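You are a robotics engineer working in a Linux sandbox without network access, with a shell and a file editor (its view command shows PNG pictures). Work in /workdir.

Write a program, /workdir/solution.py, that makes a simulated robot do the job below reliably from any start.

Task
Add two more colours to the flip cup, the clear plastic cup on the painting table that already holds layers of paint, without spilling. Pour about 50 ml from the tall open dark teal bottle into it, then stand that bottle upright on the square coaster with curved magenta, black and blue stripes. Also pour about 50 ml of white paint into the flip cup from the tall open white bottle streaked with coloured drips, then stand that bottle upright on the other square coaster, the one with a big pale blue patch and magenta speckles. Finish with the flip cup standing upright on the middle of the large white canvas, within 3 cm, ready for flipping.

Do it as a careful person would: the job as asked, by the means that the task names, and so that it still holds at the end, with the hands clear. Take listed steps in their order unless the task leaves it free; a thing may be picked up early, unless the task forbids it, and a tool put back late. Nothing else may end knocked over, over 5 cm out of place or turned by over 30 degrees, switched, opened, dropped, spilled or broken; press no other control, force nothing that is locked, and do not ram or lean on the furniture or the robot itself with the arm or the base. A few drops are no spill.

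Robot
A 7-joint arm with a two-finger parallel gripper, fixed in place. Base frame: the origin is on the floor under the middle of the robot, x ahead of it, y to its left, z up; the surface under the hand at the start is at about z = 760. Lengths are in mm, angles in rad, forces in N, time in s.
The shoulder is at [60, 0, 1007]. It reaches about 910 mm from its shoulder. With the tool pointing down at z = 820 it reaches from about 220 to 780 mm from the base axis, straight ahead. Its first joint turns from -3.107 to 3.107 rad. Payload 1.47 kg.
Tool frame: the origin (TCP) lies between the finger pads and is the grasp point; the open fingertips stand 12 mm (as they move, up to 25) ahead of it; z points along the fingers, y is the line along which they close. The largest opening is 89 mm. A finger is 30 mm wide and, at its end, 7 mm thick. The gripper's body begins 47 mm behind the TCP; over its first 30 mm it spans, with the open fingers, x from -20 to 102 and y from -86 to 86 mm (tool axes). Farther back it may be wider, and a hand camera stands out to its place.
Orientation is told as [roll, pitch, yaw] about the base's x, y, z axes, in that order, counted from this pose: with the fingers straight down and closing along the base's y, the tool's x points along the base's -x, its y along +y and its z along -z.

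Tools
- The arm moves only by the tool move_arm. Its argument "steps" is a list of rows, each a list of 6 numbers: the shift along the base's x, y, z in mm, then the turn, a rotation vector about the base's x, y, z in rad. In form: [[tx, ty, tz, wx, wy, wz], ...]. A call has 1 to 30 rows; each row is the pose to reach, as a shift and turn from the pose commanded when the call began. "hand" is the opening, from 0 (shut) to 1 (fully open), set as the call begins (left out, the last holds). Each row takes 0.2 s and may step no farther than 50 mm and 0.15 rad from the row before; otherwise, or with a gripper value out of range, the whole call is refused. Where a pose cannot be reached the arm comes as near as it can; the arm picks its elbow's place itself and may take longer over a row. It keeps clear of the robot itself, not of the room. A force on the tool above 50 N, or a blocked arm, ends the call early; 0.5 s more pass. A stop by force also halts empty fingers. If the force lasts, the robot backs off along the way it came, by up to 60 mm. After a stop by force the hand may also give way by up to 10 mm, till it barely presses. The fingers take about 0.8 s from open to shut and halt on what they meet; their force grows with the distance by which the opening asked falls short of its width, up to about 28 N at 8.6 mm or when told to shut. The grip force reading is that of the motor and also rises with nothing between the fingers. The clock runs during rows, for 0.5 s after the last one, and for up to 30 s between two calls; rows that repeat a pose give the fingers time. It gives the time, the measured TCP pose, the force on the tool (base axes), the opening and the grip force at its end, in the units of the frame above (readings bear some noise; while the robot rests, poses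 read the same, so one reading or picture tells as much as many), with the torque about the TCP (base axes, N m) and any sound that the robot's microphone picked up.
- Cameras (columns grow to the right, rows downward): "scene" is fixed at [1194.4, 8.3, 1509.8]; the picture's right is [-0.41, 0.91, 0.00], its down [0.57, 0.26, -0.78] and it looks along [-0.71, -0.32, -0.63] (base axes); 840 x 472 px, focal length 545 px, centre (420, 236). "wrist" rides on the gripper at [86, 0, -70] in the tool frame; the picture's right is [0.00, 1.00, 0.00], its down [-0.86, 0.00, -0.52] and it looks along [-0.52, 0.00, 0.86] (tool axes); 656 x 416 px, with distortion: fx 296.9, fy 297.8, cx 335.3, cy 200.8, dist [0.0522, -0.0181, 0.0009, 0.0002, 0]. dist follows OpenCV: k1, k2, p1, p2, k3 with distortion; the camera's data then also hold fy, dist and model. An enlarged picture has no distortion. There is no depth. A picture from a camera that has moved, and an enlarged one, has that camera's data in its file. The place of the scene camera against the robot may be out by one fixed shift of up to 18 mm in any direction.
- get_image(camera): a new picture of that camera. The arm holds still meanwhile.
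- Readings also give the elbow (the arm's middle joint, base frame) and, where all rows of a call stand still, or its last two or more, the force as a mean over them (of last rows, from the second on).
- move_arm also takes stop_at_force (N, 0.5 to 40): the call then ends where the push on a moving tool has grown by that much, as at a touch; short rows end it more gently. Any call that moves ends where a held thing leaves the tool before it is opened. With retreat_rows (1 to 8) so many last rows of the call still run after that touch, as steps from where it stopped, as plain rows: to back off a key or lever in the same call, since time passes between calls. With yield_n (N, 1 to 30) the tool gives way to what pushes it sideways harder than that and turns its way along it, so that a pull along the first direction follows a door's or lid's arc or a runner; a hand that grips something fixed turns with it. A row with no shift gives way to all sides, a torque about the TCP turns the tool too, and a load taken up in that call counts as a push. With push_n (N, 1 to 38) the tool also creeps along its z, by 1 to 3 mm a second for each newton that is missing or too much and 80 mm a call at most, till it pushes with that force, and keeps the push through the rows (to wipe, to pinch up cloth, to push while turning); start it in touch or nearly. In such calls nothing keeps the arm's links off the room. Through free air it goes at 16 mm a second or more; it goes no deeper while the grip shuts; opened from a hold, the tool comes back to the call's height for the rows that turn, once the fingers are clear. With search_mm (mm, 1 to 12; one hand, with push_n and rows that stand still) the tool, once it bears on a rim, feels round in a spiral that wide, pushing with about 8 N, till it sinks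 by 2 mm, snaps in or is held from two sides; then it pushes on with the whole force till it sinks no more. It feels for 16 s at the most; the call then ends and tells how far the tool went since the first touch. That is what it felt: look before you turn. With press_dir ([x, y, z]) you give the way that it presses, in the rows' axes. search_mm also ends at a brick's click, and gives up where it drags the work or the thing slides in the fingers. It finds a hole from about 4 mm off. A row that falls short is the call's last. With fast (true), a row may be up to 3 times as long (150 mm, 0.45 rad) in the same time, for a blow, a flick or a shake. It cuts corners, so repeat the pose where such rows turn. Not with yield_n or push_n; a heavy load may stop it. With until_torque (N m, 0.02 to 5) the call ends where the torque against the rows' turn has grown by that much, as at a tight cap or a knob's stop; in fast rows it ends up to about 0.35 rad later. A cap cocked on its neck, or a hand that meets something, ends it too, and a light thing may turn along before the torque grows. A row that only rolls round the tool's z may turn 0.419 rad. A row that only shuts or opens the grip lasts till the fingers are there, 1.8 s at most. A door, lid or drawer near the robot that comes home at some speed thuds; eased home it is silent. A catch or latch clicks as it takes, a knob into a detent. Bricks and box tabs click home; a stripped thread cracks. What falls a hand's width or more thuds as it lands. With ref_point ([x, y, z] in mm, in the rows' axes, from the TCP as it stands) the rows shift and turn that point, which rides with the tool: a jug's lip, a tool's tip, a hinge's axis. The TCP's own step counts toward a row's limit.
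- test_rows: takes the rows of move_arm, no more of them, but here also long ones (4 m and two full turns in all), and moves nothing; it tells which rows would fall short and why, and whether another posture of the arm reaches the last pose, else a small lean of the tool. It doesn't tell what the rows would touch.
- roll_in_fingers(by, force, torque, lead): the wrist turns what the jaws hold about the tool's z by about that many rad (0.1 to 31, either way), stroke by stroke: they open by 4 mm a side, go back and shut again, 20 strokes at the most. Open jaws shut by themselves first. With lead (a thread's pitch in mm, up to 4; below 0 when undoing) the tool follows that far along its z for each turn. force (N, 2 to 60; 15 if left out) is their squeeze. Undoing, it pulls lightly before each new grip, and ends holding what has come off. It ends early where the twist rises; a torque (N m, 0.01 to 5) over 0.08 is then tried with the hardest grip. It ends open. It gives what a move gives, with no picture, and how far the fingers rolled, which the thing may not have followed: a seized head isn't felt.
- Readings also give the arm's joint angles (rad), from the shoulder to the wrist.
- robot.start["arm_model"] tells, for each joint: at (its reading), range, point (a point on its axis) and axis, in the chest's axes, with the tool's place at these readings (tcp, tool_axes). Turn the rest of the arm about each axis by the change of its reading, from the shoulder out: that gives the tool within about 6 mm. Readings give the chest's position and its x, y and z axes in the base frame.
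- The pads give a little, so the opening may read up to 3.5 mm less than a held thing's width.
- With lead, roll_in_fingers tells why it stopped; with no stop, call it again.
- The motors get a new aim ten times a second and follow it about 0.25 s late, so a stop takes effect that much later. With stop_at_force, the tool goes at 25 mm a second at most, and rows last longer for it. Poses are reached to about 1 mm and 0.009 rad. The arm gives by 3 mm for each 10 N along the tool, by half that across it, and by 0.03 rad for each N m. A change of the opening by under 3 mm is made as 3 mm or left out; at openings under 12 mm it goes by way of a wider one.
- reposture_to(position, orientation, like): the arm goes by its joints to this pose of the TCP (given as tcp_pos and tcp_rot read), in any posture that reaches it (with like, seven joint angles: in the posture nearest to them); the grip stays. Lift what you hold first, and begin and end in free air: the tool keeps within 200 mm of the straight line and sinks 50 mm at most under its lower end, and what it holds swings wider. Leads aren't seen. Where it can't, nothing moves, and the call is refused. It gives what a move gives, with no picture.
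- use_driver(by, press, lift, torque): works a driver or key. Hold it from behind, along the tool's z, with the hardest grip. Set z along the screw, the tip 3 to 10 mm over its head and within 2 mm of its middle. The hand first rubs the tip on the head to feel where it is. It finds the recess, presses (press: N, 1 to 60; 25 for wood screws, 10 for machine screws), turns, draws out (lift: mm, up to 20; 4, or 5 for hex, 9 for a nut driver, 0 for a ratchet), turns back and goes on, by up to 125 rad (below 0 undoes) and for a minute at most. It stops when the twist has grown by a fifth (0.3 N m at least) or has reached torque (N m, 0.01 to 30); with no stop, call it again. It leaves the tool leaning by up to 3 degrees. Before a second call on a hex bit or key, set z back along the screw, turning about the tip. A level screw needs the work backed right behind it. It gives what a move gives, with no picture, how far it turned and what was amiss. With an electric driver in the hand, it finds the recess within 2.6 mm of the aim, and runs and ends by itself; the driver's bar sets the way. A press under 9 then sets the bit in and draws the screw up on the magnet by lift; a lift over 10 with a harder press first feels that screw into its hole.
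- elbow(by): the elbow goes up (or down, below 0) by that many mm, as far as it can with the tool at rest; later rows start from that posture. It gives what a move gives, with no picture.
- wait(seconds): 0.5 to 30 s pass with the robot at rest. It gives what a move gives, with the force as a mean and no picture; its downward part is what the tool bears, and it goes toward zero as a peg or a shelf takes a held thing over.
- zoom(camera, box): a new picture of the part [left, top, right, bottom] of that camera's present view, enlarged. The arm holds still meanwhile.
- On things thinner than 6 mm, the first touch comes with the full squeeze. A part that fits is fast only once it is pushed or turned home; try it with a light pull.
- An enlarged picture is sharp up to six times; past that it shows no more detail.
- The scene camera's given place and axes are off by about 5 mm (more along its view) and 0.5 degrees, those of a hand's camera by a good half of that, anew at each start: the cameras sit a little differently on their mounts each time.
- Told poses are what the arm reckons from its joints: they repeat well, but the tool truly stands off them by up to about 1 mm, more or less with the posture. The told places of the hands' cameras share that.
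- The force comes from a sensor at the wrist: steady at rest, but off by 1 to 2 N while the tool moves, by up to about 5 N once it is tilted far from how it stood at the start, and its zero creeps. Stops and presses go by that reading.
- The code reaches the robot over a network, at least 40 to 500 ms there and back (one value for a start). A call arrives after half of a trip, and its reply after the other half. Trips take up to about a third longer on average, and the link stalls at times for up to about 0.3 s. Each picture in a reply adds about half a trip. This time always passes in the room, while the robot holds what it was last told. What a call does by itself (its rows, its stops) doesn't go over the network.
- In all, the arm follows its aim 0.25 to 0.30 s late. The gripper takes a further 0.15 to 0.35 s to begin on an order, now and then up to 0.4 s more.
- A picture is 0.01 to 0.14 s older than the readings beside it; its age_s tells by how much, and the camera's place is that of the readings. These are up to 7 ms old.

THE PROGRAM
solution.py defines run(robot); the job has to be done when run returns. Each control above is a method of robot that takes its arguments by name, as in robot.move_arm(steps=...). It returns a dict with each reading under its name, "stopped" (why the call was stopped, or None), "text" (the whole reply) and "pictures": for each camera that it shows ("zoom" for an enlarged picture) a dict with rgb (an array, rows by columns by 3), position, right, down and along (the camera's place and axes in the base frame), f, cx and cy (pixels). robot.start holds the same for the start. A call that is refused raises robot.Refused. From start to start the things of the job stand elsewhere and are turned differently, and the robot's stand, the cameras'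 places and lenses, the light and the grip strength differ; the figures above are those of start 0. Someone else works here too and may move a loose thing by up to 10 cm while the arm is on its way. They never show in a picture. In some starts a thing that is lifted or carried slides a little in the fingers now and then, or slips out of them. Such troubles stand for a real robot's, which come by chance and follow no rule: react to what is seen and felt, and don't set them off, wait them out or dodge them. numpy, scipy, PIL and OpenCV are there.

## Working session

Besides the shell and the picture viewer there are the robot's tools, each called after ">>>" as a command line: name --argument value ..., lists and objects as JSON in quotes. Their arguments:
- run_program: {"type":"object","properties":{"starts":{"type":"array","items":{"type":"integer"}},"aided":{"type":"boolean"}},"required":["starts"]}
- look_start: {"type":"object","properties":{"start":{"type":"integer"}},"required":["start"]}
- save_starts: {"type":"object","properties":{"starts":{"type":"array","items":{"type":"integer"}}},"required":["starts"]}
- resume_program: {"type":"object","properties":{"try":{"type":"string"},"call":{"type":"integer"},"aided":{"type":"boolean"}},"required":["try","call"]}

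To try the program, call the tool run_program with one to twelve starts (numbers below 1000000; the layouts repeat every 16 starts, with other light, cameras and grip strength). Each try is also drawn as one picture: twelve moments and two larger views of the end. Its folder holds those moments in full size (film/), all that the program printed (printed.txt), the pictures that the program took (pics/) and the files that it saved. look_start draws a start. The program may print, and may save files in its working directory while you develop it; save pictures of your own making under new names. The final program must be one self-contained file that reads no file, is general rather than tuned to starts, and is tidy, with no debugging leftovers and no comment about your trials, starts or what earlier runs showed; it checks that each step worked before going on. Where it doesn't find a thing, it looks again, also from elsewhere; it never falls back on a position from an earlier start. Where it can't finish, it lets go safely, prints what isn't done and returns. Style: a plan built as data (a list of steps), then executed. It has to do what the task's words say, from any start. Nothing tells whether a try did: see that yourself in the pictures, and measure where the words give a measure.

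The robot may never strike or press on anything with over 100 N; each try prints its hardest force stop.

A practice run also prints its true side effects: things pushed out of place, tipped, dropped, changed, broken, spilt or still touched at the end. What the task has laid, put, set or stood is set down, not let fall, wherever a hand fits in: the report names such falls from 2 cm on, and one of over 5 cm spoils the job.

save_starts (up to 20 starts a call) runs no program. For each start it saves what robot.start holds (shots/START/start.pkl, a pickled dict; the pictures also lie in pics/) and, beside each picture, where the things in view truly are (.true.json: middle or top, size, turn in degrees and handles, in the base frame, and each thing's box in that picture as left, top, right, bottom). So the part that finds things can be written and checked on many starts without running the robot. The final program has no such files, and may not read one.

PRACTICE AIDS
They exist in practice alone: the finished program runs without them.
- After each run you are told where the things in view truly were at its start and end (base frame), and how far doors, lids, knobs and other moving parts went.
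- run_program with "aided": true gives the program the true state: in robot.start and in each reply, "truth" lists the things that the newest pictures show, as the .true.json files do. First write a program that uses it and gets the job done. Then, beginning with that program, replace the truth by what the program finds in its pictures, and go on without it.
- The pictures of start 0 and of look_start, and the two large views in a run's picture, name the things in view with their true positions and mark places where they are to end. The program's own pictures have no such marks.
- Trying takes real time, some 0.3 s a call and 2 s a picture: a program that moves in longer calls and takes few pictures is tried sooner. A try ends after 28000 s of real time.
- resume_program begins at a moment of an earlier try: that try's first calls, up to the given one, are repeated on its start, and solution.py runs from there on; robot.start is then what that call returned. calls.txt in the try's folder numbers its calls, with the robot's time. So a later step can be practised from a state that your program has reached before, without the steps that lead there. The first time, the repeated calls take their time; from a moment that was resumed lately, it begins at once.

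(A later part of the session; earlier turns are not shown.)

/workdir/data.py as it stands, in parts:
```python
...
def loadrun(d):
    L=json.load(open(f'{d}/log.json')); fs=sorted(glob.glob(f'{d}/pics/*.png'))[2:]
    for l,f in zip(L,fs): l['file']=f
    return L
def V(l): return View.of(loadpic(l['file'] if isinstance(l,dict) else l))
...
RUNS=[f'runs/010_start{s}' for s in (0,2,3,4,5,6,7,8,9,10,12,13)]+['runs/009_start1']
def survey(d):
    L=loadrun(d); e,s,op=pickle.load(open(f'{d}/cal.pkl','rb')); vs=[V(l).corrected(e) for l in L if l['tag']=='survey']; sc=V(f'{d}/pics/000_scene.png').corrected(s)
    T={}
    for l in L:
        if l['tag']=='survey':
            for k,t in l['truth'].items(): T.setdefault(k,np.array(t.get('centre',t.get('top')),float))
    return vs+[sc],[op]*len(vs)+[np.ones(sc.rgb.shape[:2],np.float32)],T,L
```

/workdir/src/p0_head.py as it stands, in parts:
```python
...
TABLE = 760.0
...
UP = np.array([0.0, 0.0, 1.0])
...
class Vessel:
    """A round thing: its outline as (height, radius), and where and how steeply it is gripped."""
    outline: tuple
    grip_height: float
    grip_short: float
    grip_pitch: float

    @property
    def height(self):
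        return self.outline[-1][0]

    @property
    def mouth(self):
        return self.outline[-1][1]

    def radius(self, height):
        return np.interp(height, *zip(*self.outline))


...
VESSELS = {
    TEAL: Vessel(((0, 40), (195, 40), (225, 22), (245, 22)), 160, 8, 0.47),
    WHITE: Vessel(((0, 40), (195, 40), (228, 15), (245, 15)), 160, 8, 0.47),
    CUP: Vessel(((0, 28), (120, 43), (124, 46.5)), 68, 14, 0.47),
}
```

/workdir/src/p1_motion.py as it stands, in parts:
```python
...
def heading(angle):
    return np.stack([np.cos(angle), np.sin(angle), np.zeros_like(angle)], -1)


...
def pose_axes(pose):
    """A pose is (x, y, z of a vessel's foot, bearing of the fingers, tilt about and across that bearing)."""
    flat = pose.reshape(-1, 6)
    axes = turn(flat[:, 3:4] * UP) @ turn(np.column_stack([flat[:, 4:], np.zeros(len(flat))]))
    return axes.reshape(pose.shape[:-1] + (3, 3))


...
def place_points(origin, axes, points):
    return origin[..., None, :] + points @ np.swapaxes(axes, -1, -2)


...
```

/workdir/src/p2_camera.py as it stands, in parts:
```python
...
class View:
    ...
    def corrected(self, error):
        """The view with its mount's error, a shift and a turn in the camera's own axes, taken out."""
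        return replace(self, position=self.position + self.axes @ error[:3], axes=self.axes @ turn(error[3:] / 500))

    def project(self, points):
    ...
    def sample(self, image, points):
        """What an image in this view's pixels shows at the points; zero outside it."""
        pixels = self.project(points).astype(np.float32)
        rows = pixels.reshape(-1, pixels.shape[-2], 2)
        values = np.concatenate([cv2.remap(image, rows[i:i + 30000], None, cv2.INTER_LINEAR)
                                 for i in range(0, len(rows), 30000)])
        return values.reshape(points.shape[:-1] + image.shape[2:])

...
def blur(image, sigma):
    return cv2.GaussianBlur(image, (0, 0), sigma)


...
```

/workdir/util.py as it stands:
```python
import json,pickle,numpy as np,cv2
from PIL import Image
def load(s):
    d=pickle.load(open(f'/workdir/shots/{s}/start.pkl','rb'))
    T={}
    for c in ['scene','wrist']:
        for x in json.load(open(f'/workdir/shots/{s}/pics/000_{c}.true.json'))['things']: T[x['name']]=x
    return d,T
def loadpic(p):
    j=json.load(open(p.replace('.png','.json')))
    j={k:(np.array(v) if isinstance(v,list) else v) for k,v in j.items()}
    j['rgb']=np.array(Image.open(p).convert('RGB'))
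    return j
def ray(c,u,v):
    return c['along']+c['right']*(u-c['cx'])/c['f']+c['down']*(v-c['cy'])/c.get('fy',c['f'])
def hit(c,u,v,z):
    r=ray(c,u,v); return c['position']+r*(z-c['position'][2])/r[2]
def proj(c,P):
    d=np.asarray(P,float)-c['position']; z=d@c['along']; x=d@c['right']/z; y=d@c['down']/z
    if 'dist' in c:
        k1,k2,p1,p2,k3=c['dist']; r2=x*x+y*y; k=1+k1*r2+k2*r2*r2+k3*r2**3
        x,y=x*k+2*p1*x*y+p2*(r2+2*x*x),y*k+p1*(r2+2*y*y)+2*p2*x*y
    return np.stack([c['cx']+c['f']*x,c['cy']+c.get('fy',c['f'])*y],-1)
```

View /workdir/pics/a.png

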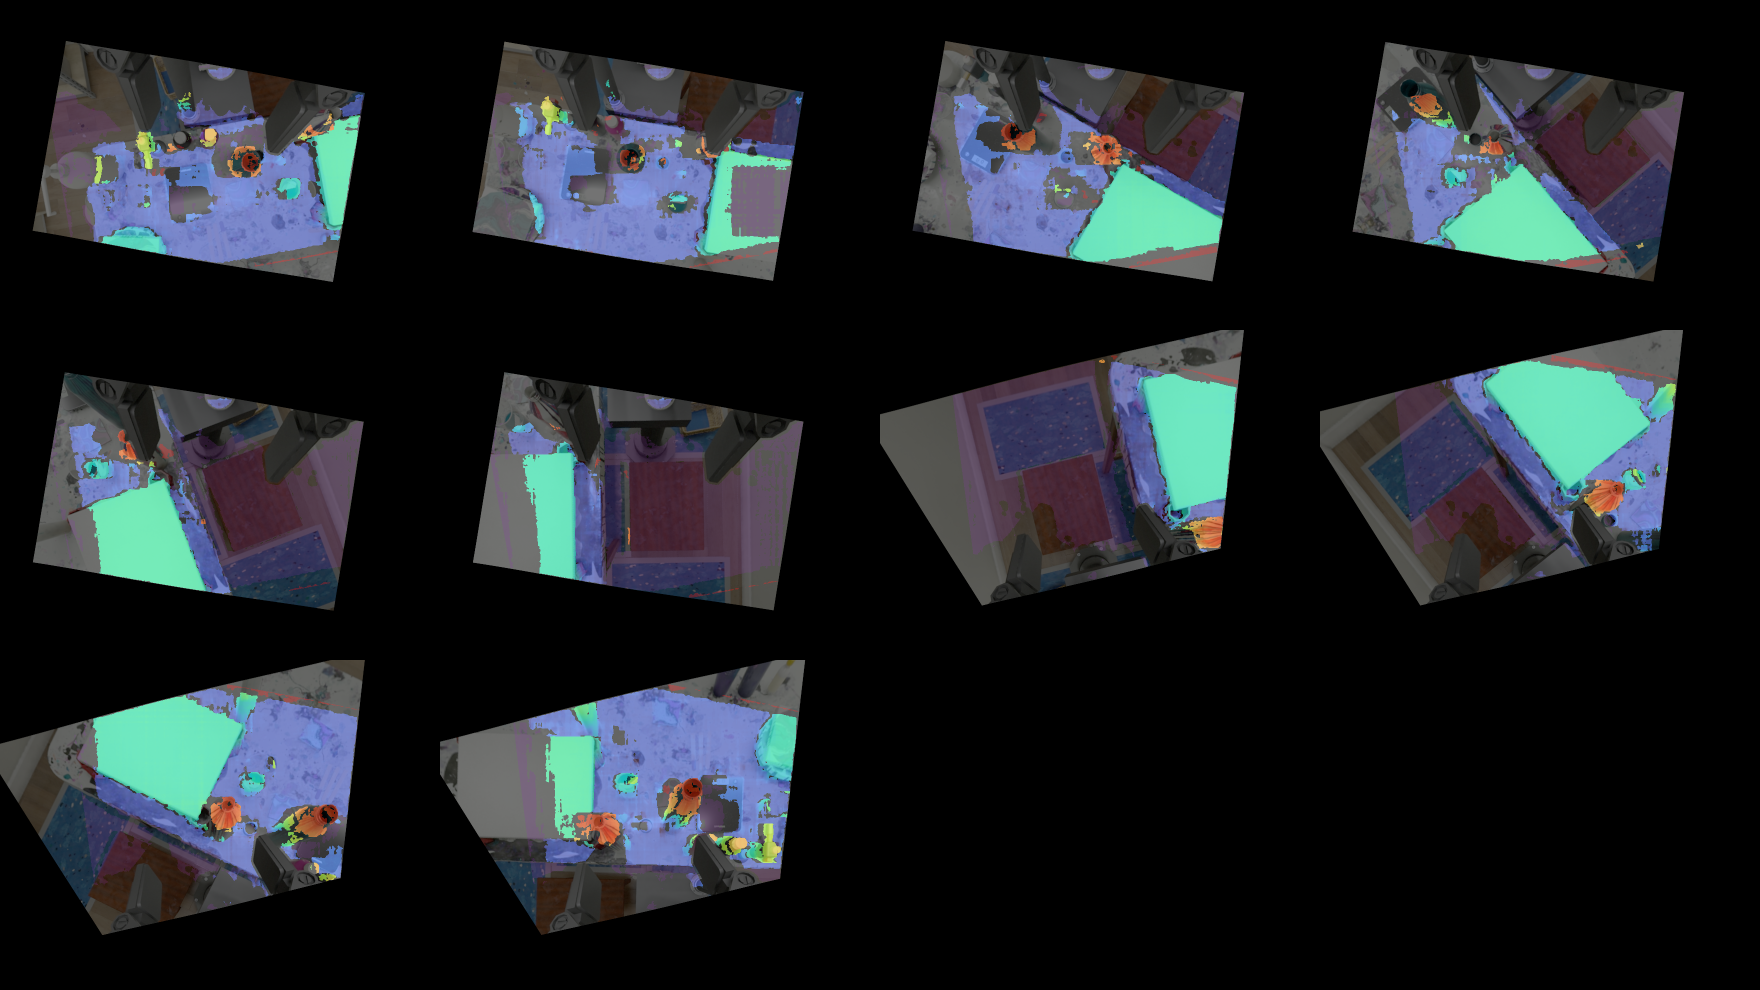

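```bash
cd /workdir; cat > src/p2_vision.py <<'E'

# ---------------------------------------------------------------- finding round things

CIRCLE = heading(np.linspace(0, 2 * np.pi, 60, endpoint=False))


def edge_field(view, open_to, sigma):
    """For each pixel the direction of the edge through it as a doubled angle, long where the edge is clear."""
    image = blur(np.log(view.rgb + 20), sigma)
    gx, gy = (cv2.Sobel(image, cv2.CV_32F, *order, scale=sigma / 8) for order in ((1, 0), (0, 1)))
    xx, yy, xy = ((a * b).mean(2) for a, b in ((gx, gx), (gy, gy), (gx, gy)))
    strength = np.sqrt(xx + yy) + 1e-6
    scale = open_to / (strength * (strength + 0.02))
    return np.dstack([(yy - xx) * scale, -2 * xy * scale, open_to])


def ring_support(view, edges, rings):
    """How much of each ring of points lies along edges, and how much of it is in view at all."""
    pixels = view.project(rings)
    tangent = (np.roll(pixels, -1, -2) - np.roll(pixels, 1, -2)) @ (1, 1j)
    doubled = (tangent / (np.abs(tangent) + 1e-9)) ** 2
    found = view.sample(edges, rings)
    return (found[..., 0] * doubled.real + found[..., 1] * doubled.imag).mean(-1), found[..., 2].mean(-1)


def rings_of(name, poses):
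    """The rings that a vessel shows at its poses."""
    local = np.array([radius * CIRCLE + height * UP for height, radius in VESSELS[name].rings])
    return place_points(poses[:, None, :3], pose_axes(poses)[:, None], local)


def square_grid(half, step):
    steps = np.arange(-half, half + step / 2, step)
    return np.stack(np.meshgrid(steps, steps, [0.0], indexing="ij"), -1).reshape(-1, 3)
E
python3 - <<'E'
s=open('/workdir/src/p0_head.py').read()
s=s.replace("    outline: tuple\n","    outline: tuple\n    rings: tuple\n").replace("(245, 22)), 160","(245, 22)), ((245, 22), (245, 21)), 160").replace("(245, 15)), 160","(245, 15)), ((245, 15), (245, 14)), 160").replace("(124, 46.5)), 68","(124, 46.5)), ((122.5, 46.5), (122.5, 44.3)), 68")
open('/workdir/src/p0_head.py','w').write(s)
E
cat > t4.py <<'E'
exec(open('data.py').read())
# ring radius / height profile around the true place, over all runs
import collections
acc=collections.defaultdict(list)
for d in RUNS:
    L=loadrun(d); e,s,op=pickle.load(open(f'{d}/cal.pkl','rb'))
    for l in L:
        if l['tag'] in('before','near','above') and 'wrist' in l['file'] and l['name'] in l['truth']:
            n=l['name']; v=V(l).corrected(e); E=edge_field(v,op,1.0); foot=np.array([*l['truth'][n]['centre'][:2],TABLE]); ve=VESSELS[n]
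            best=(-1,)
            for h in ve.height+np.arange(-3,2.1,0.5):
                for r in ve.mouth+np.arange(-3,1.6,.25):
                    g=square_grid(2,0.5); sc,_=ring_support(v,E,(foot+g+h*UP)[:,None]+r*CIRCLE); i=sc.argmax()
                    if sc[i]>best[0]: best=(sc[i],h,r,*g[i,:2])
            acc[n,l['tag']].append(best)
for k,a in acc.items(): a=np.array(a); print(k,'score',a[:,0].min().round(2),np.median(a[:,0]).round(2),'h',a[:,1],'r',a[:,2])
E
python3 t4.py
```

```text
('teal bottle', 'above') score 0.82 0.88 h [242.  245.  243.5 246.5 242.5 245.  242.  242.5 244.  244.5 243.  242.5 245. ] r [20.   19.75 20.   20.   20.   19.25 20.25 20.25 19.75 20.   20.25 20.   20.  ]
('teal bottle', 'before') score 0.77 0.9 h [242.  244.  242.5 246.5 244.5 242.5 244.5 242.  243.  245.  247.  242.  246. ] r [20.25 20.5  20.5  20.25 20.25 20.   20.5  21.   20.5  20.25 19.75 21.25 19.75]
('teal bottle', 'near') score 0.73 0.9 h [242.  245.5 242.5 244.5 243.5 244.5 245.  244.5 245.  244.5 245.5 242.  245. ] r [20.25 20.   20.75 21.   20.5  19.25 20.5  20.   20.   20.5  20.   21.   20.  ]
('white bottle', 'above') score 0.56 0.67 h [242.5 244.5 244.  245.  243.5 245.  246.5 246.  242.  243.5 244.5 244.  243.5] r [14.   12.25 13.75 14.   12.25 13.25 13.75 13.   13.   13.5  14.   13.75 14.  ]
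('white bottle', 'before') score 0.53 0.61 h [242.  246.  243.  246.5 242.  246.5 244.  245.  243.  246. ] r [13.   14.   13.25 13.   13.   12.75 14.25 13.25 13.   12.75]
('white bottle', 'near') score 0.57 0.65 h [242.  244.5 242.  246.5 243.  245.5 244.  245.  242.5 243. ] r [13.5  14.5  14.   13.5  13.25 13.5  13.25 13.5  13.25 14.  ]
('flip cup', 'above') score 0.6 0.68 h [121.  125.5 121.  123.5 126.  122.  125.  123.5 124.5 125.5 126.  122.  123.5] r [47.5  44.5  46.5  45.75 44.5  44.75 44.75 45.   44.5  44.75 44.75 46.75 46.5 ]
('flip cup', 'before') score 0.68 0.76 h [121.  121.  122.5 122.5 124.5 121.5 123.5 121.  121.  122.  123.  121.  121.5] r [46.25 46.25 45.25 46.25 46.75 44.75 45.5  45.75 47.25 46.   45.25 47.   46.25]
('flip cup', 'near') score 0.66 0.77 h [121.5 123.  122.5 122.  123.5 121.5 123.5 122.  123.5 122.  121.5 121.  121.5] r [46.   45.   44.75 46.5  47.25 44.5  45.25 45.25 44.75 45.75 46.   45.25 46.  ]
```

```bash
cd /workdir; ls; ls src runs; wc -l src/*; cat src/p0_head.py
```

```text
chk.py
data.py
diag.py
ikfit.py
kin.py
lev.py
mont.py
ov.py
pics
runs
shots
solution.py
src
start0
study.py
t1.py
t2.py
t3.py
t4.py
tr.py
util.py
vis.py
runs:
002_start0
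003_start14
004_start11
004_start13
005_start6
006_start0
007_start0
008_start0
008_start1
008_start3
009_start1
010_start0
010_start10
010_start12
010_start13
010_start2
010_start3
010_start4
010_start5
010_start6
010_start7
010_start8
010_start9

src:
aid.py
exp1.py
exp2.py
exp3.py
exp4.py
p0_head.py
p1_motion.py
p2_camera.py
p2_vision.py
p3_drive.py
   23 src/aid.py
   27 src/exp1.py
   38 src/exp2.py
   83 src/exp3.py
   43 src/exp4.py
   51 src/p0_head.py
  373 src/p1_motion.py
  125 src/p2_camera.py
   34 src/p2_vision.py
   61 src/p3_drive.py
  858 total
"""Pour two paints into the flip cup, stand the bottles on their coasters, stand the cup on the canvas.

Lengths are in mm, angles in rad, forces in N, all in the robot's base frame.
"""
import itertools
from dataclasses import dataclass, field, replace

import cv2
import numpy as np
from scipy import ndimage, optimize
from scipy.spatial.transform import Rotation, Slerp

TABLE = 760.0
SAFE_HEIGHT = TABLE + 310
UP = np.array([0.0, 0.0, 1.0])
TOOL_DOWN = np.diag([-1.0, 1.0, -1.0])


class Trouble(Exception):
    """A step cannot be done."""


@dataclass(frozen=True)
class Vessel:
    """A round thing: its outline as (height, radius), and where and how steeply it is gripped."""
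    outline: tuple
    rings: tuple
    grip_height: float
    grip_short: float
    grip_pitch: float

    @property
    def height(self):
        return self.outline[-1][0]

    @property
    def mouth(self):
        return self.outline[-1][1]

    def radius(self, height):
        return np.interp(height, *zip(*self.outline))


TEAL, WHITE, CUP = "teal bottle", "white bottle", "flip cup"
STRIPED, SPECKLED, CANVAS = "striped coaster", "speckled coaster", "canvas"
VESSELS = {
    TEAL: Vessel(((0, 40), (195, 40), (225, 22), (245, 22)), ((245, 22), (245, 21)), 160, 8, 0.47),
    WHITE: Vessel(((0, 40), (195, 40), (228, 15), (245, 15)), ((245, 15), (245, 14)), 160, 8, 0.47),
    CUP: Vessel(((0, 28), (120, 43), (124, 46.5)), ((122.5, 46.5), (122.5, 44.3)), 68, 14, 0.47),
}
```

```bash
cd /workdir; cat src/p1_motion.py
```

```text
# ---------------------------------------------------------------- geometry

def turn(vector):
    return Rotation.from_rotvec(vector).as_matrix()


def turn_vector(matrix):
    return Rotation.from_matrix(matrix).as_rotvec()


def heading(angle):
    return np.stack([np.cos(angle), np.sin(angle), np.zeros_like(angle)], -1)


def bearing(vector):
    return np.arctan2(vector[..., 1], vector[..., 0])


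def pitched(pitch):
    """Tool axes with the fingers along +x, lowered by the pitch, and the camera on top."""
    s, c = np.sin(pitch), np.cos(pitch)
    return np.array([[s, 0, c], [0, -1, 0], [c, 0, -s]])


def pose_axes(pose):
    """A pose is (x, y, z of a vessel's foot, bearing of the fingers, tilt about and across that bearing)."""
    flat = pose.reshape(-1, 6)
    axes = turn(flat[:, 3:4] * UP) @ turn(np.column_stack([flat[:, 4:], np.zeros(len(flat))]))
    return axes.reshape(pose.shape[:-1] + (3, 3))


def upright(foot, facing):
    """Poses of a vessel that stands on a point, one for each bearing of the fingers."""
    pose = np.zeros(np.shape(facing) + (6,))
    pose[..., :3], pose[..., 3] = foot, facing
    return pose


def raised(pose, by):
    return pose + np.multiply.outer(by, (0, 0, 1, 0, 0, 0))


def place_points(origin, axes, points):
    return origin[..., None, :] + points @ np.swapaxes(axes, -1, -2)


def legs(waypoints, counts):
    """Evenly spaced poses along the legs between waypoints, without the first waypoint."""
    parts = [a[..., None, :] + (b - a)[..., None, :] * (np.arange(1, n + 1) / n)[:, None]
             for a, b, n in zip(waypoints, waypoints[1:], counts)]
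    return np.concatenate(parts, -2)


@dataclass
class Grip:
    """The tool's place and axes in the frame of a vessel."""
    name: str
    offset: np.ndarray
    axes: np.ndarray

    @classmethod
    def usual(cls, name):
        vessel = VESSELS[name]
        return cls(name, np.array([-vessel.grip_short, 0.0, vessel.grip_height]), pitched(vessel.grip_pitch))

    def tool(self, pose):
        axes = pose_axes(pose)
        return pose[..., :3] + axes @ self.offset, axes @ self.axes

    def backed_off(self, pose, distance=80.0):
        """The pose moved backwards along the fingers."""
        out = np.array(pose, float)
        out[..., :3] -= distance * self.tool(pose)[1][..., 2]
        return out


class Arm:
    """Kinematics and body of the arm, for many postures at once."""

    HAND = np.array([(0, y * s, z, r) for s in (-1, 1) for y, z, r in
                     ((44, 2, 11), (46, -20, 12), (58, -42, 12), (72, -64, 14), (20, -70, 30), (14, -110, 37))]
                    + [(x, 44 * s, 6, 9) for s in (-1, 1) for x in (-10, 10)]
                    + [(92, 0, -76, 21), (60, 0, -100, 14), (-42, 0, -96, 25), (0, 0, -150, 48)], float)

    def __init__(self, start):
        model, chest = start["arm_model"], np.array(start["chest position"])
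        self.zero, self.limits = np.array(model["at"]), np.array(model["range"])
        self.points, self.tcp = np.array(model["point"]) + chest, np.array(model["tcp"]) + chest
        self.axes = np.array([np.array(a) / np.linalg.norm(a) for a in model["axis"]])
        self.tool_axes = Rotation.from_matrix(np.array(model["tool_axes"]).T).as_matrix()
        self.cross = np.array([np.cross(np.eye(3), a) for a in self.axes])
        self.shoulder = self.points[0]
        self.post = chest[:2] + (-90.0, 175.0)

    def forward(self, q):
        axes, shift = np.tile(np.eye(3), (len(q), 1, 1)), np.zeros((len(q), 3))
        points, lines = [], []
        for i, (point, k) in enumerate(zip(self.points, self.cross)):
            points.append(axes @ point + shift)
            lines.append(axes @ self.axes[i])
            angle = (q[:, i] - self.zero[i])[:, None, None]
            axes = axes @ (np.eye(3) + np.sin(angle) * k + (1 - np.cos(angle)) * (k @ k))
            shift = points[-1] - axes @ point
        return axes @ self.tcp + shift, axes @ self.tool_axes, np.stack(points, 1), np.stack(lines, 1)

    def follow(self, q, position, axes, rounds=3):
        """The least change of the joints that reaches the tool poses, as the arm itself finds it."""
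        for _ in range(rounds):
            tcp, now, points, lines = self.forward(q)
            error = np.concatenate([(position - tcp) / 1000, turn_vector(axes @ np.swapaxes(now, 1, 2))], 1)
            jacobian = np.concatenate([np.cross(lines, (tcp[:, None] - points) / 1000), lines], 2)
            step = (jacobian @ np.linalg.solve(np.swapaxes(jacobian, 1, 2) @ jacobian + 2e-5 * np.eye(6),
                                               error[..., None]))[..., 0]
            step /= np.maximum(1, np.abs(step).max(1, keepdims=True) / 0.5)
            q = np.clip(q + step, *self.limits.T)
        return q, np.abs(error).max(1) < 3e-3

    def links(self, q):
        """Balls that cover the upper arm, the forearm and the wrist: their centres and radii."""
        _, axes, p, a = self.forward(q)
        upper, fore = p[:, 2] - p[:, 1], a[:, 4]
        balls = [(p[:, 1] + 0.3 * upper + 60 * a[:, 1], 55), (p[:, 1] + 0.55 * upper + 15 * a[:, 1], 55),
                 (p[:, 1] + 0.8 * upper, 55), (p[:, 2], 55), (p[:, 3], 55), (p[:, 3] - 80 * a[:, 3], 52),
                 (p[:, 4] - 280 * fore - 40 * a[:, 3], 55), (p[:, 4] - 225 * fore, 50), (p[:, 4] - 165 * fore, 48),
                 (p[:, 4] - 110 * fore - 35 * a[:, 5], 42), (p[:, 4] - 55 * fore - 60 * a[:, 5], 40),
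                 (p[:, 4] - 60 * a[:, 5], 45), (p[:, 4] + 15 * a[:, 5], 48),
                 (p[:, 6] - 85 * axes[..., 2], 46), (p[:, 6] - 42 * axes[..., 2], 46)]
        return np.stack([b[0] for b in balls], 1), np.array([b[1] for b in balls], float)

    def stand_gap(self, points):
        """Distance from the robot's own column and post."""
        column = np.linalg.norm(points - self.shoulder, axis=-1) - 135
        below = np.linalg.norm(points[..., :2] - self.shoulder[:2], axis=-1) - 70
        column = np.where(points[..., 2] < self.shoulder[2], np.minimum(column, below), column)
        return np.minimum(column, self.post_gap(points))

    def post_gap(self, points):
        return np.linalg.norm(points[..., :2] - self.post, axis=-1) - 35


# ---------------------------------------------------------------- what is in the way

class Clutter:
    """Distances from everything that stands on the table, given as a map of heights."""

    CELL, LAYERS = 10.0, 42

    def __init__(self, corner, heights):
        self.corner, self.heights = np.append(corner, TABLE), heights
        levels = np.arange(self.LAYERS) * self.CELL
        taken = (heights[..., None] > 12) & (levels <= heights[..., None])
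        self.distance = ndimage.distance_transform_edt(~taken, sampling=self.CELL).astype(np.float32)

    def gap(self, points):
        cells = (points.reshape(-1, 3) - self.corner) / self.CELL
        return ndimage.map_coordinates(self.distance, cells.T, order=1, mode="nearest").reshape(points.shape[:-1])


@dataclass
class Layout:
    """Where the things of the job are: a vessel's foot, or the middle of a stand's top."""
    clutter: Clutter
    places: dict = field(default_factory=dict)

    def moved(self, name, place):
        return replace(self, places={**self.places, name: np.array(place[:3])})

    def gap(self, points, without=None):
        gap = self.clutter.gap(points)
        for name, vessel in VESSELS.items():
            if name != without:
                offset = points - self.places[name]
                out = np.hypot(offset[..., 0], offset[..., 1]) - vessel.radius(offset[..., 2])
                above = offset[..., 2] - vessel.height
                gap = np.minimum(gap, np.where(above > 0, np.hypot(np.maximum(out, 0), above), out))
        return gap


def vessel_balls(vessel):
    heights = np.arange(35, vessel.height - 10, 32)
    angles = np.arange(6) * np.pi / 3
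    body = [(0, 0, h, vessel.radius(h) + 2) for h in heights]
    edges = [((r - 7) * np.cos(a), (r - 7) * np.sin(a), h, 9)
             for h, r in ((9, vessel.radius(0)), (vessel.height - 9, vessel.mouth)) for a in angles]
    return np.array(body + edges)


# ---------------------------------------------------------------- planning

@dataclass
class Options:
    """Candidate motions: the posture at their end, their cost and what was chosen on the way."""
    q: np.ndarray
    pose: np.ndarray
    cost: np.ndarray
    chosen: dict = field(default_factory=dict)

    def __len__(self):
        return len(self.cost)

    def __getitem__(self, index):
        return Options(self.q[index], self.pose[index], self.cost[index], {k: v[index] for k, v in self.chosen.items()})

    def best(self, count):
        """The cheapest ones, with few from each bearing of the hand so that they stay varied."""
        order = np.argsort(self.cost)
        order = order[np.isfinite(self.cost[order])]
        seen, keep = {}, []
        for i in order:
            key = (round(self.pose[i, 3] / 0.2), round(self.q[i, 6] / 1.0))
            seen[key] = seen.get(key, 0) + 1
            if seen[key] <= 4:
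                keep.append(i)
        return self[np.array(keep[:count], int)]


def crowding(gap, wanted, least):
    return np.where(gap < least, np.inf, np.maximum(0, 1 - gap / wanted) ** 2)


class Planner:
    """Tries many random motions against the arm's model and the layout, and keeps the roomiest."""

    LIFTS = (45.0, 150.0, 275.0)
    LAST_TILT = 1.80

    def __init__(self, arm):
        self.arm, self.rng, self.effort = arm, np.random.default_rng(0), 1500

    def hand_cost(self, poses, grip, layout, loaded):
        hand = place_points(*grip.tool(poses), Arm.HAND[:, :3])
        room = np.minimum(layout.gap(hand, grip.name), hand[..., 2] - TABLE) - Arm.HAND[:, 3]
        room = np.minimum(room, self.arm.stand_gap(hand) - Arm.HAND[:, 3] - 15).min(-1)
        if loaded:
            balls = vessel_balls(VESSELS[grip.name])
            body = place_points(poses[..., :3], pose_axes(poses), balls[:, :3])
            gap = np.minimum(layout.gap(body, grip.name), self.arm.stand_gap(body) - 15) - balls[:, 3]
            room = np.minimum(room, gap.min(-1))
        return crowding(room, 45, -2)

    def arm_cost(self, q, layout):
        centres, radii = self.arm.links(q)
        room = np.minimum(layout.gap(centres), centres[..., 2] - TABLE)
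        room = np.minimum(room, self.arm.post_gap(centres))
        room[:, 8:] = np.minimum(room[:, 8:], self.arm.stand_gap(centres[:, 8:]))
        travel = np.minimum(q - self.arm.limits[:, 0], self.arm.limits[:, 1] - q).min(1)
        folded = np.minimum(2.75 - q[:, 3], 2.95 - q[:, 5])
        return (2 * crowding((room - radii).min(1), 70, 6) + crowding(travel, 0.5, 0.12)
                + crowding(folded, 0.35, 0) + crowding(q[:, 3], 0.9, 0.55))

    def track(self, options, poses, grip, layout, loaded):
        """The options carried on through their rows of poses."""
        q, cost = options.q.copy(), options.cost.copy()
        for k in range(poses.shape[1]):
            live = np.flatnonzero(np.isfinite(cost))
            cost[live] += self.hand_cost(poses[live, k], grip, layout, loaded)
        for k in range(poses.shape[1]):
            live = np.flatnonzero(np.isfinite(cost))
            if not len(live):
                break
            new, reached = self.arm.follow(q[live], *grip.tool(poses[live, k]))
            jump = np.abs(new - q[live]).max(1)
            cost[live] += np.where(reached & (jump < 0.45), 4 * jump ** 2 + self.arm_cost(new, layout), np.inf)
            q[live] = new
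        return Options(q, poses[:, -1], cost, dict(options.chosen))

    def spread(self, options, count):
        return options[self.rng.integers(len(options), size=count)]

    def pick(self, name, layout):
        """Postures over a vessel from which the open hand can be brought down and slid around it."""
        grip, count = Grip.usual(name), self.effort
        pose = upright(layout.places[name], self.rng.uniform(-np.pi, np.pi, count))
        before = grip.backed_off(pose)
        above = raised(before, SAFE_HEIGHT - grip.tool(before)[0][:, 2])
        position, axes = grip.tool(above)
        q = self.rng.uniform((-0.6, -0.3, -0.8, 0.9, -1.6, 0.0, -2.6), (0.6, 0.8, 0.8, 2.0, 1.6, 2.4, 2.6), (count, 7))
        q[:, 0] += bearing(position - self.arm.shoulder)
        q, reached = self.arm.follow(q, position, axes, 25)
        sound = reached & (np.abs(q[:, 2]) < 1.3) & (np.abs(q[:, 4]) < 2.2) & (q[:, 1] > -0.6)
        route = [above, before, pose]
        options = Options(q, above, np.where(sound, 0.0, np.inf), {"posture": q, "pick": np.stack(route, 1)})
        return self.track(options, legs(route, (5, 4)), grip, layout, False)

    def carry(self, options, key, goal, lift, grip, layout):
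        """Routes up to the lift, by a random point between, and down to the goal."""
        count, start = len(options), options.pose
        top, over = start.copy(), goal.copy()
        top[:, 2] = np.maximum(start[:, 2], TABLE + lift)
        over[:, 2] = np.maximum(goal[:, 2], TABLE + lift)
        via = top + (over - top) * self.rng.uniform(0.25, 0.75, (count, 1))
        via[:, :2] += self.rng.normal(0, 1, (count, 2)) * self.rng.choice((10, 50, 110), (count, 1))
        via[:, 2] = np.maximum(top[:, 2], over[:, 2]) if key == "to stand" else via[:, 2]
        via[:, 3] = top[:, 3] + (over[:, 3] - top[:, 3]) * self.rng.uniform(0.1, 0.9, count)
        route = [start, top, via, over, goal]
        options = self.track(options, legs(route, (4, 13, 13, 4)), grip, layout, True)
        options.cost += np.linalg.norm(np.diff(np.stack(route)[..., :3], axis=0), axis=2).sum(0) / 250
        options.chosen[key] = np.stack(route, 1)
        return options

    def lifts(self, count):
        return self.rng.choice(self.LIFTS, count, p=(0.4, 0.35, 0.25))

    def pour(self, options, grip, layout):
        """Ways to bring the held bottle beside the cup and tip it all the way over."""
        count, vessel, cup = self.effort, VESSELS[grip.name], layout.places[CUP]
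        outward = bearing(cup - self.arm.shoulder)
        style = np.column_stack([outward + self.rng.uniform(-2.6, 2.6, count),
                                 self.rng.choice((-1, 1), count) * self.rng.uniform(0.8, 1.7, count),
                                 self.lifts(count), self.rng.choice((45.0, 110.0), count)])
        tilts = np.linspace(0, self.LAST_TILT, 13)
        poses = pouring_poses(vessel, cup, style[:, None], tilts)
        q = np.tile((outward, 0.3, 0, 1.4, 0, 0.6, 0), (count, 1))
        turned = (style[:, 0] - outward)[:, None] * (0, 0, 0, 0, -0.3, 0, 0.8)
        q, reached = self.arm.follow(q + turned, *grip.tool(poses[:, 0]), 20)
        trial = self.track(Options(q, poses[:, 0], np.where(reached, 0.0, np.inf)), poses, grip, layout, True)
        good = np.argsort(trial.cost)[:min(150, np.isfinite(trial.cost).sum())]
        if not len(good):
            return options[good]
        options, good = self.spread(options, count), self.rng.choice(good, count)
        style, poses = style[good], poses[good]
        laps = 2 * np.pi * np.round((options.q[:, 6] * 0 + options.pose[:, 3] - outward) / (2 * np.pi) + self.rng.normal(0, 0.1, count))
        style[:, 0] += laps
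        poses[..., 3] += laps[:, None]
        options.chosen["pour"] = style
        options = self.carry(options, "to cup", poses[:, 0], np.maximum(self.lifts(count), 0), grip, layout)
        options.cost = self.track(options, poses[:, 1:], grip, layout, True).cost
        options.cost += (style[:, 3] - 45) / 40 + 30 * np.cos(style[:, 1]) ** 2
        return options

    def stand(self, options, spot, grip, layout):
        """Ways to carry the held vessel to a spot, set it down and draw the hand back and up."""
        options = self.spread(options, self.effort)
        count = len(options)
        outward = bearing(spot - self.arm.shoulder)
        facing = outward + self.rng.normal(0, 1, count) * self.rng.choice((0.4, 1.5), count)
        facing = options.pose[:, 3] + (facing - options.pose[:, 3] + np.pi) % (2 * np.pi) - np.pi
        down = upright(spot, facing)
        goal = raised(down, 25)
        options = self.carry(options, "to stand", goal, self.lifts(count), grip, layout)
        after = grip.backed_off(down)
        above = raised(after, SAFE_HEIGHT - grip.tool(after)[0][:, 2])
        above[:, :3] -= 30 * heading(facing)
        options.chosen["leave"] = np.stack([down, after, above], 1)
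        return self.track(options, legs([goal, down, after, above], (1, 3, 5)), grip, layout.moved(grip.name, spot), False)


def pouring_poses(vessel, cup, style, tilt):
    """The bottle's pose at a tilt: its lip over the cup, its body clear of the rim and the table.

    The style is the bearing of the fingers, the way of the pour from that bearing,
    and how high the bottle's foot is kept at first and later on.
    """
    facing, way, first, later, tilt = np.broadcast_arrays(*np.moveaxis(style, -1, 0), tilt)
    early = np.clip(1 - tilt / 0.8, 0, 1)
    short = 14 + np.where(first > VESSELS[CUP].height + 20, 0, 130) * early
    heights = np.linspace(vessel.height - 110, vessel.height, 23)
    radii = vessel.radius(heights) + 12 * (np.abs(heights - vessel.grip_height) < 25)
    s, c = np.sin(tilt)[..., None], np.cos(tilt)[..., None]
    ahead = (heights - vessel.height) * s + (radii - vessel.mouth) * c - short[..., None]
    rise = (heights - vessel.height) * c - (radii - vessel.mouth) * s
    outside = np.maximum(0, -ahead - VESSELS[CUP].mouth)
    over_rim = (np.sqrt(np.maximum(0, 18 ** 2 - outside ** 2)) - 3 * np.maximum(0, outside - 18) - rise).max(-1)
    over_table = (later + (first - later) * early + vessel.height * np.cos(tilt)
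                  + (vessel.radius(0) - vessel.mouth) * np.sin(tilt))
    pose = upright(cup - short[..., None] * heading(facing + way), facing)
    pose[..., 2] = np.maximum(cup[2] + VESSELS[CUP].height + over_rim, TABLE + over_table)
    pose[..., 4], pose[..., 5] = -tilt * np.sin(way), tilt * np.cos(way)
    lip = vessel.mouth * heading(way) + vessel.height * UP
    pose[..., :3] -= (pose_axes(pose) @ lip[..., None])[..., 0]
    return pose
```

```bash
cd /workdir; cat src/p2_camera.py src/p2_vision.py src/p3_drive.py
```

```text
# ---------------------------------------------------------------- cameras

@dataclass
class View:
    """A picture with its camera: axes holds the picture's right, down and along as columns."""
    rgb: np.ndarray
    position: np.ndarray
    axes: np.ndarray
    focal: np.ndarray
    centre: np.ndarray
    dist: np.ndarray

    @classmethod
    def of(cls, picture):
        axes = Rotation.from_matrix(np.column_stack([picture[k] for k in ("right", "down", "along")])).as_matrix()
        return cls(np.asarray(picture["rgb"], np.float32), np.array(picture["position"], float), axes,
                   np.array([picture["f"], picture.get("fy", picture["f"])]),
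                   np.array([picture["cx"], picture["cy"]]) - 0.5, np.array(picture.get("dist", np.zeros(5))))

    def corrected(self, error):
        """The view with its mount's error, a shift and a turn in the camera's own axes, taken out."""
        return replace(self, position=self.position + self.axes @ error[:3], axes=self.axes @ turn(error[3:] / 500))

    def project(self, points):
        local = (points - self.position) @ self.axes
        depth = np.maximum(local[..., 2], 1e-3)
        x, y = np.clip(local[..., 0] / depth, -1.6, 1.6), np.clip(local[..., 1] / depth, -1.6, 1.6)
        k1, k2, p1, p2, k3 = self.dist
        r2 = x * x + y * y
        k = 1 + r2 * (k1 + r2 * (k2 + r2 * k3))
        return np.stack([x * k + 2 * p1 * x * y + p2 * (r2 + 2 * x * x),
                         y * k + 2 * p2 * x * y + p1 * (r2 + 2 * y * y)], -1) * self.focal + self.centre

    def sample(self, image, points):
        """What an image in this view's pixels shows at the points; zero outside it."""
        pixels = self.project(points).astype(np.float32)
        rows = pixels.reshape(-1, pixels.shape[-2], 2)
        values = np.concatenate([cv2.remap(image, rows[i:i + 30000], None, cv2.INTER_LINEAR)
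                                 for i in range(0, len(rows), 30000)])
        return values.reshape(points.shape[:-1] + image.shape[2:])

    def hit(self, local_rays, height):
        rays = local_rays @ self.axes.T
        return self.position + rays * (height - self.position[2]) / rays[..., 2:]


@dataclass
class Sheet:
    """A level grid of points, on which pictures are laid out as if seen from straight above."""
    corner: np.ndarray
    shape: tuple
    cell: float

    @classmethod
    def around(cls, middle, half, cell):
        count = 2 * int(half / cell) + 1
        return cls(np.array(middle[:2]) - cell * (count // 2), (count, count), cell)

    def at(self, cells, height):
        xy = self.corner + self.cell * np.asarray(cells)
        return np.concatenate([xy, np.full(xy.shape[:-1] + (1,), height)], -1)

    def points(self, height):
        return self.at(np.moveaxis(np.indices(self.shape), 0, -1), height)


def blur(image, sigma):
    return cv2.GaussianBlur(image, (0, 0), sigma)


def grow(mask, cells):
    """The mask widened by so many cells, or narrowed if they are negative."""
    disc = cv2.getStructuringElement(cv2.MORPH_ELLIPSE, (2 * abs(cells) + 1,) * 2)
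    return (cv2.dilate if cells > 0 else cv2.erode)(mask.astype(np.uint8), disc) > 0


def texture(view, open_to, sheet, height):
    """The fine pattern that a view shows on a plane, free of its lighting, and where it shows it."""
    points = sheet.points(height)
    seen = view.sample(open_to, points) > 0.99
    grey = view.sample(np.log(blur(view.rgb.mean(2), 0.7) + 12), points) * seen
    weight = seen.astype(np.float32)
    fine, coarse = (blur(grey, mm / sheet.cell) / (blur(weight, mm / sheet.cell) + 1e-4) for mm in (2.0, 8.0))
    return (fine - coarse) * seen, seen


def table_matches(views, masks, sheet):
    """Spots on the table that two views both show, as a ray in each of the two cameras."""
    layers = [texture(view, mask, sheet, TABLE) for view, mask in zip(views, masks)]
    images = [np.clip(128 + 500 * pattern, 0, 255).astype(np.uint8) for pattern, _ in layers]
    inner = [grow(seen, -7) for _, seen in layers]
    matches = []
    for a, b in itertools.combinations(range(len(views)), 2):
        shared = inner[a] & inner[b]
        if shared.sum() * sheet.cell ** 2 < 200 ** 2:
            continue
        first = cv2.goodFeaturesToTrack(images[a], 150, 0.02, 9, mask=shared.astype(np.uint8))
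        if first is None:
            continue
        second = cv2.calcOpticalFlowPyrLK(images[a], images[b], first, None, winSize=(15, 15), maxLevel=2)[0]
        patches = [np.array([cv2.getRectSubPix(images[k], (13, 13), p[0].tolist()).ravel() for p in spots], float)
                   for k, spots in ((a, first), (b, np.clip(second, 0, min(sheet.shape) - 1)))]
        x, y = (p - p.mean(1, keepdims=True) for p in patches)
        alike = (x * y).sum(1) > 0.88 * np.sqrt((x * x).sum(1) * (y * y).sum(1)) + 300
        rays = [(sheet.at(spots[alike, 0, ::-1], TABLE) - views[k].position) @ views[k].axes
                for k, spots in ((a, first), (b, second))]
        if alike.sum() >= 8:
            matches.append((a, b, *rays))
    return matches


def mount_errors(views, masks, sheet):
    """The errors of the two cameras' mounts that make all views agree on the table; the scene view is the last."""
    matches = table_matches(views, masks, sheet)

    def misfit(errors):
        fixed = [view.corrected(errors[:6]) for view in views[:-1]] + [views[-1].corrected(errors[6:])]
        gaps = [(fixed[a].hit(one, TABLE) - fixed[b].hit(other, TABLE))[:, :2].ravel() for a, b, one, other in matches]
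        return np.concatenate(gaps + [errors * np.repeat((0.5, 0.05), 6)])

    errors = np.zeros(12)
    for scale in (4.0, 1.0, 0.4):
        errors = optimize.least_squares(misfit, errors, loss="cauchy", f_scale=scale, max_nfev=15).x
    return errors[:6], errors[6:]

# ---------------------------------------------------------------- finding round things

CIRCLE = heading(np.linspace(0, 2 * np.pi, 60, endpoint=False))


def edge_field(view, open_to, sigma):
    """For each pixel the direction of the edge through it as a doubled angle, long where the edge is clear."""
    image = blur(np.log(view.rgb + 20), sigma)
    gx, gy = (cv2.Sobel(image, cv2.CV_32F, *order, scale=sigma / 8) for order in ((1, 0), (0, 1)))
    xx, yy, xy = ((a * b).mean(2) for a, b in ((gx, gx), (gy, gy), (gx, gy)))
    strength = np.sqrt(xx + yy) + 1e-6
    scale = open_to / (strength * (strength + 0.02))
    return np.dstack([(yy - xx) * scale, -2 * xy * scale, open_to])


def ring_support(view, edges, rings):
    """How much of each ring of points lies along edges, and how much of it is in view at all."""
    pixels = view.project(rings)
    tangent = (np.roll(pixels, -1, -2) - np.roll(pixels, 1, -2)) @ (1, 1j)
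    doubled = (tangent / (np.abs(tangent) + 1e-9)) ** 2
    found = view.sample(edges, rings)
    return (found[..., 0] * doubled.real + found[..., 1] * doubled.imag).mean(-1), found[..., 2].mean(-1)


def rings_of(name, poses):
    """The rings that a vessel shows at its poses."""
    local = np.array([radius * CIRCLE + height * UP for height, radius in VESSELS[name].rings])
    return place_points(poses[:, None, :3], pose_axes(poses)[:, None], local)


def square_grid(half, step):
    steps = np.arange(-half, half + step / 2, step)
    return np.stack(np.meshgrid(steps, steps, [0.0], indexing="ij"), -1).reshape(-1, 3)

# ---------------------------------------------------------------- moving the robot

class Driver:
    """Sends motions to the robot and keeps its newest readings."""

    def __init__(self, robot):
        self.robot, self.reading = robot, robot.start
        self.aim = self.tool()

    def tool(self):
        return np.array(self.reading["tcp_pos"]), Rotation.from_euler("xyz", self.reading["tcp_rot"]).as_matrix() @ TOOL_DOWN

    @property
    def q(self):
        return np.array(self.reading["joint angles"])

    @property
    def width(self):
        return self.reading["gripper_width"]

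    def send(self, positions, axes, **options):
        """One call through the given tool poses; tells why it stopped, if it did."""
        rows = np.column_stack([positions - self.aim[0], turn_vector(axes @ self.aim[1].T)])
        self.reading = self.robot.move_arm(steps=rows.tolist(), **options)
        astray = np.linalg.norm(self.tool()[0] - positions[-1]) > 6
        stopped = self.reading["stopped"] or ("fell short" if astray else None)
        self.aim = self.tool() if stopped else (positions[-1], axes[-1])
        return stopped

    def glide(self, positions, axes, step=28.0, swing=0.08, **options):
        """Moves smoothly from the present aim through a chain of tool poses."""
        positions = np.vstack([self.aim[0], positions])
        turns = Rotation.from_matrix(np.concatenate([self.aim[1][None], axes]))
        spans = np.maximum(np.linalg.norm(np.diff(positions, axis=0), axis=1) / step,
                           (turns[1:] * turns[:-1].inv()).magnitude() / swing)
        marks = np.append(0, np.cumsum(spans + 1e-6))
        calls = int(marks[-1] / 26) + 1
        for part in range(calls):
            rows = int(marks[-1] / calls) + 4
            pace = np.minimum(1, np.minimum(np.arange(1, rows + 1), np.arange(rows, 0, -1)) / 3)
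            at = np.minimum(marks[-1], (part + np.cumsum(pace) / pace.sum()) * marks[-1] / calls)
            path = np.column_stack([np.interp(at, marks, column) for column in positions.T])
            stopped = self.send(path, Slerp(marks, turns)(at).as_matrix(), **options)
            if stopped:
                return stopped
        return None

    def hand(self, opening, rows=7):
        return self.send(np.tile(self.aim[0], (rows, 1)), np.tile(self.aim[1], (rows, 1, 1)), hand=opening)

    def reposture(self, position, axes, like):
        angles = Rotation.from_matrix(axes @ TOOL_DOWN).as_euler("xyz")
        self.reading = self.robot.reposture_to(position=position.tolist(), orientation=angles.tolist(), like=like.tolist())
        self.aim = self.tool() if self.reading["stopped"] else (position, axes)

    def weigh(self, seconds):
        """The mean downward force on the tool."""
        self.reading = self.robot.wait(seconds=seconds)
        return -self.reading["mean force"][2]
```

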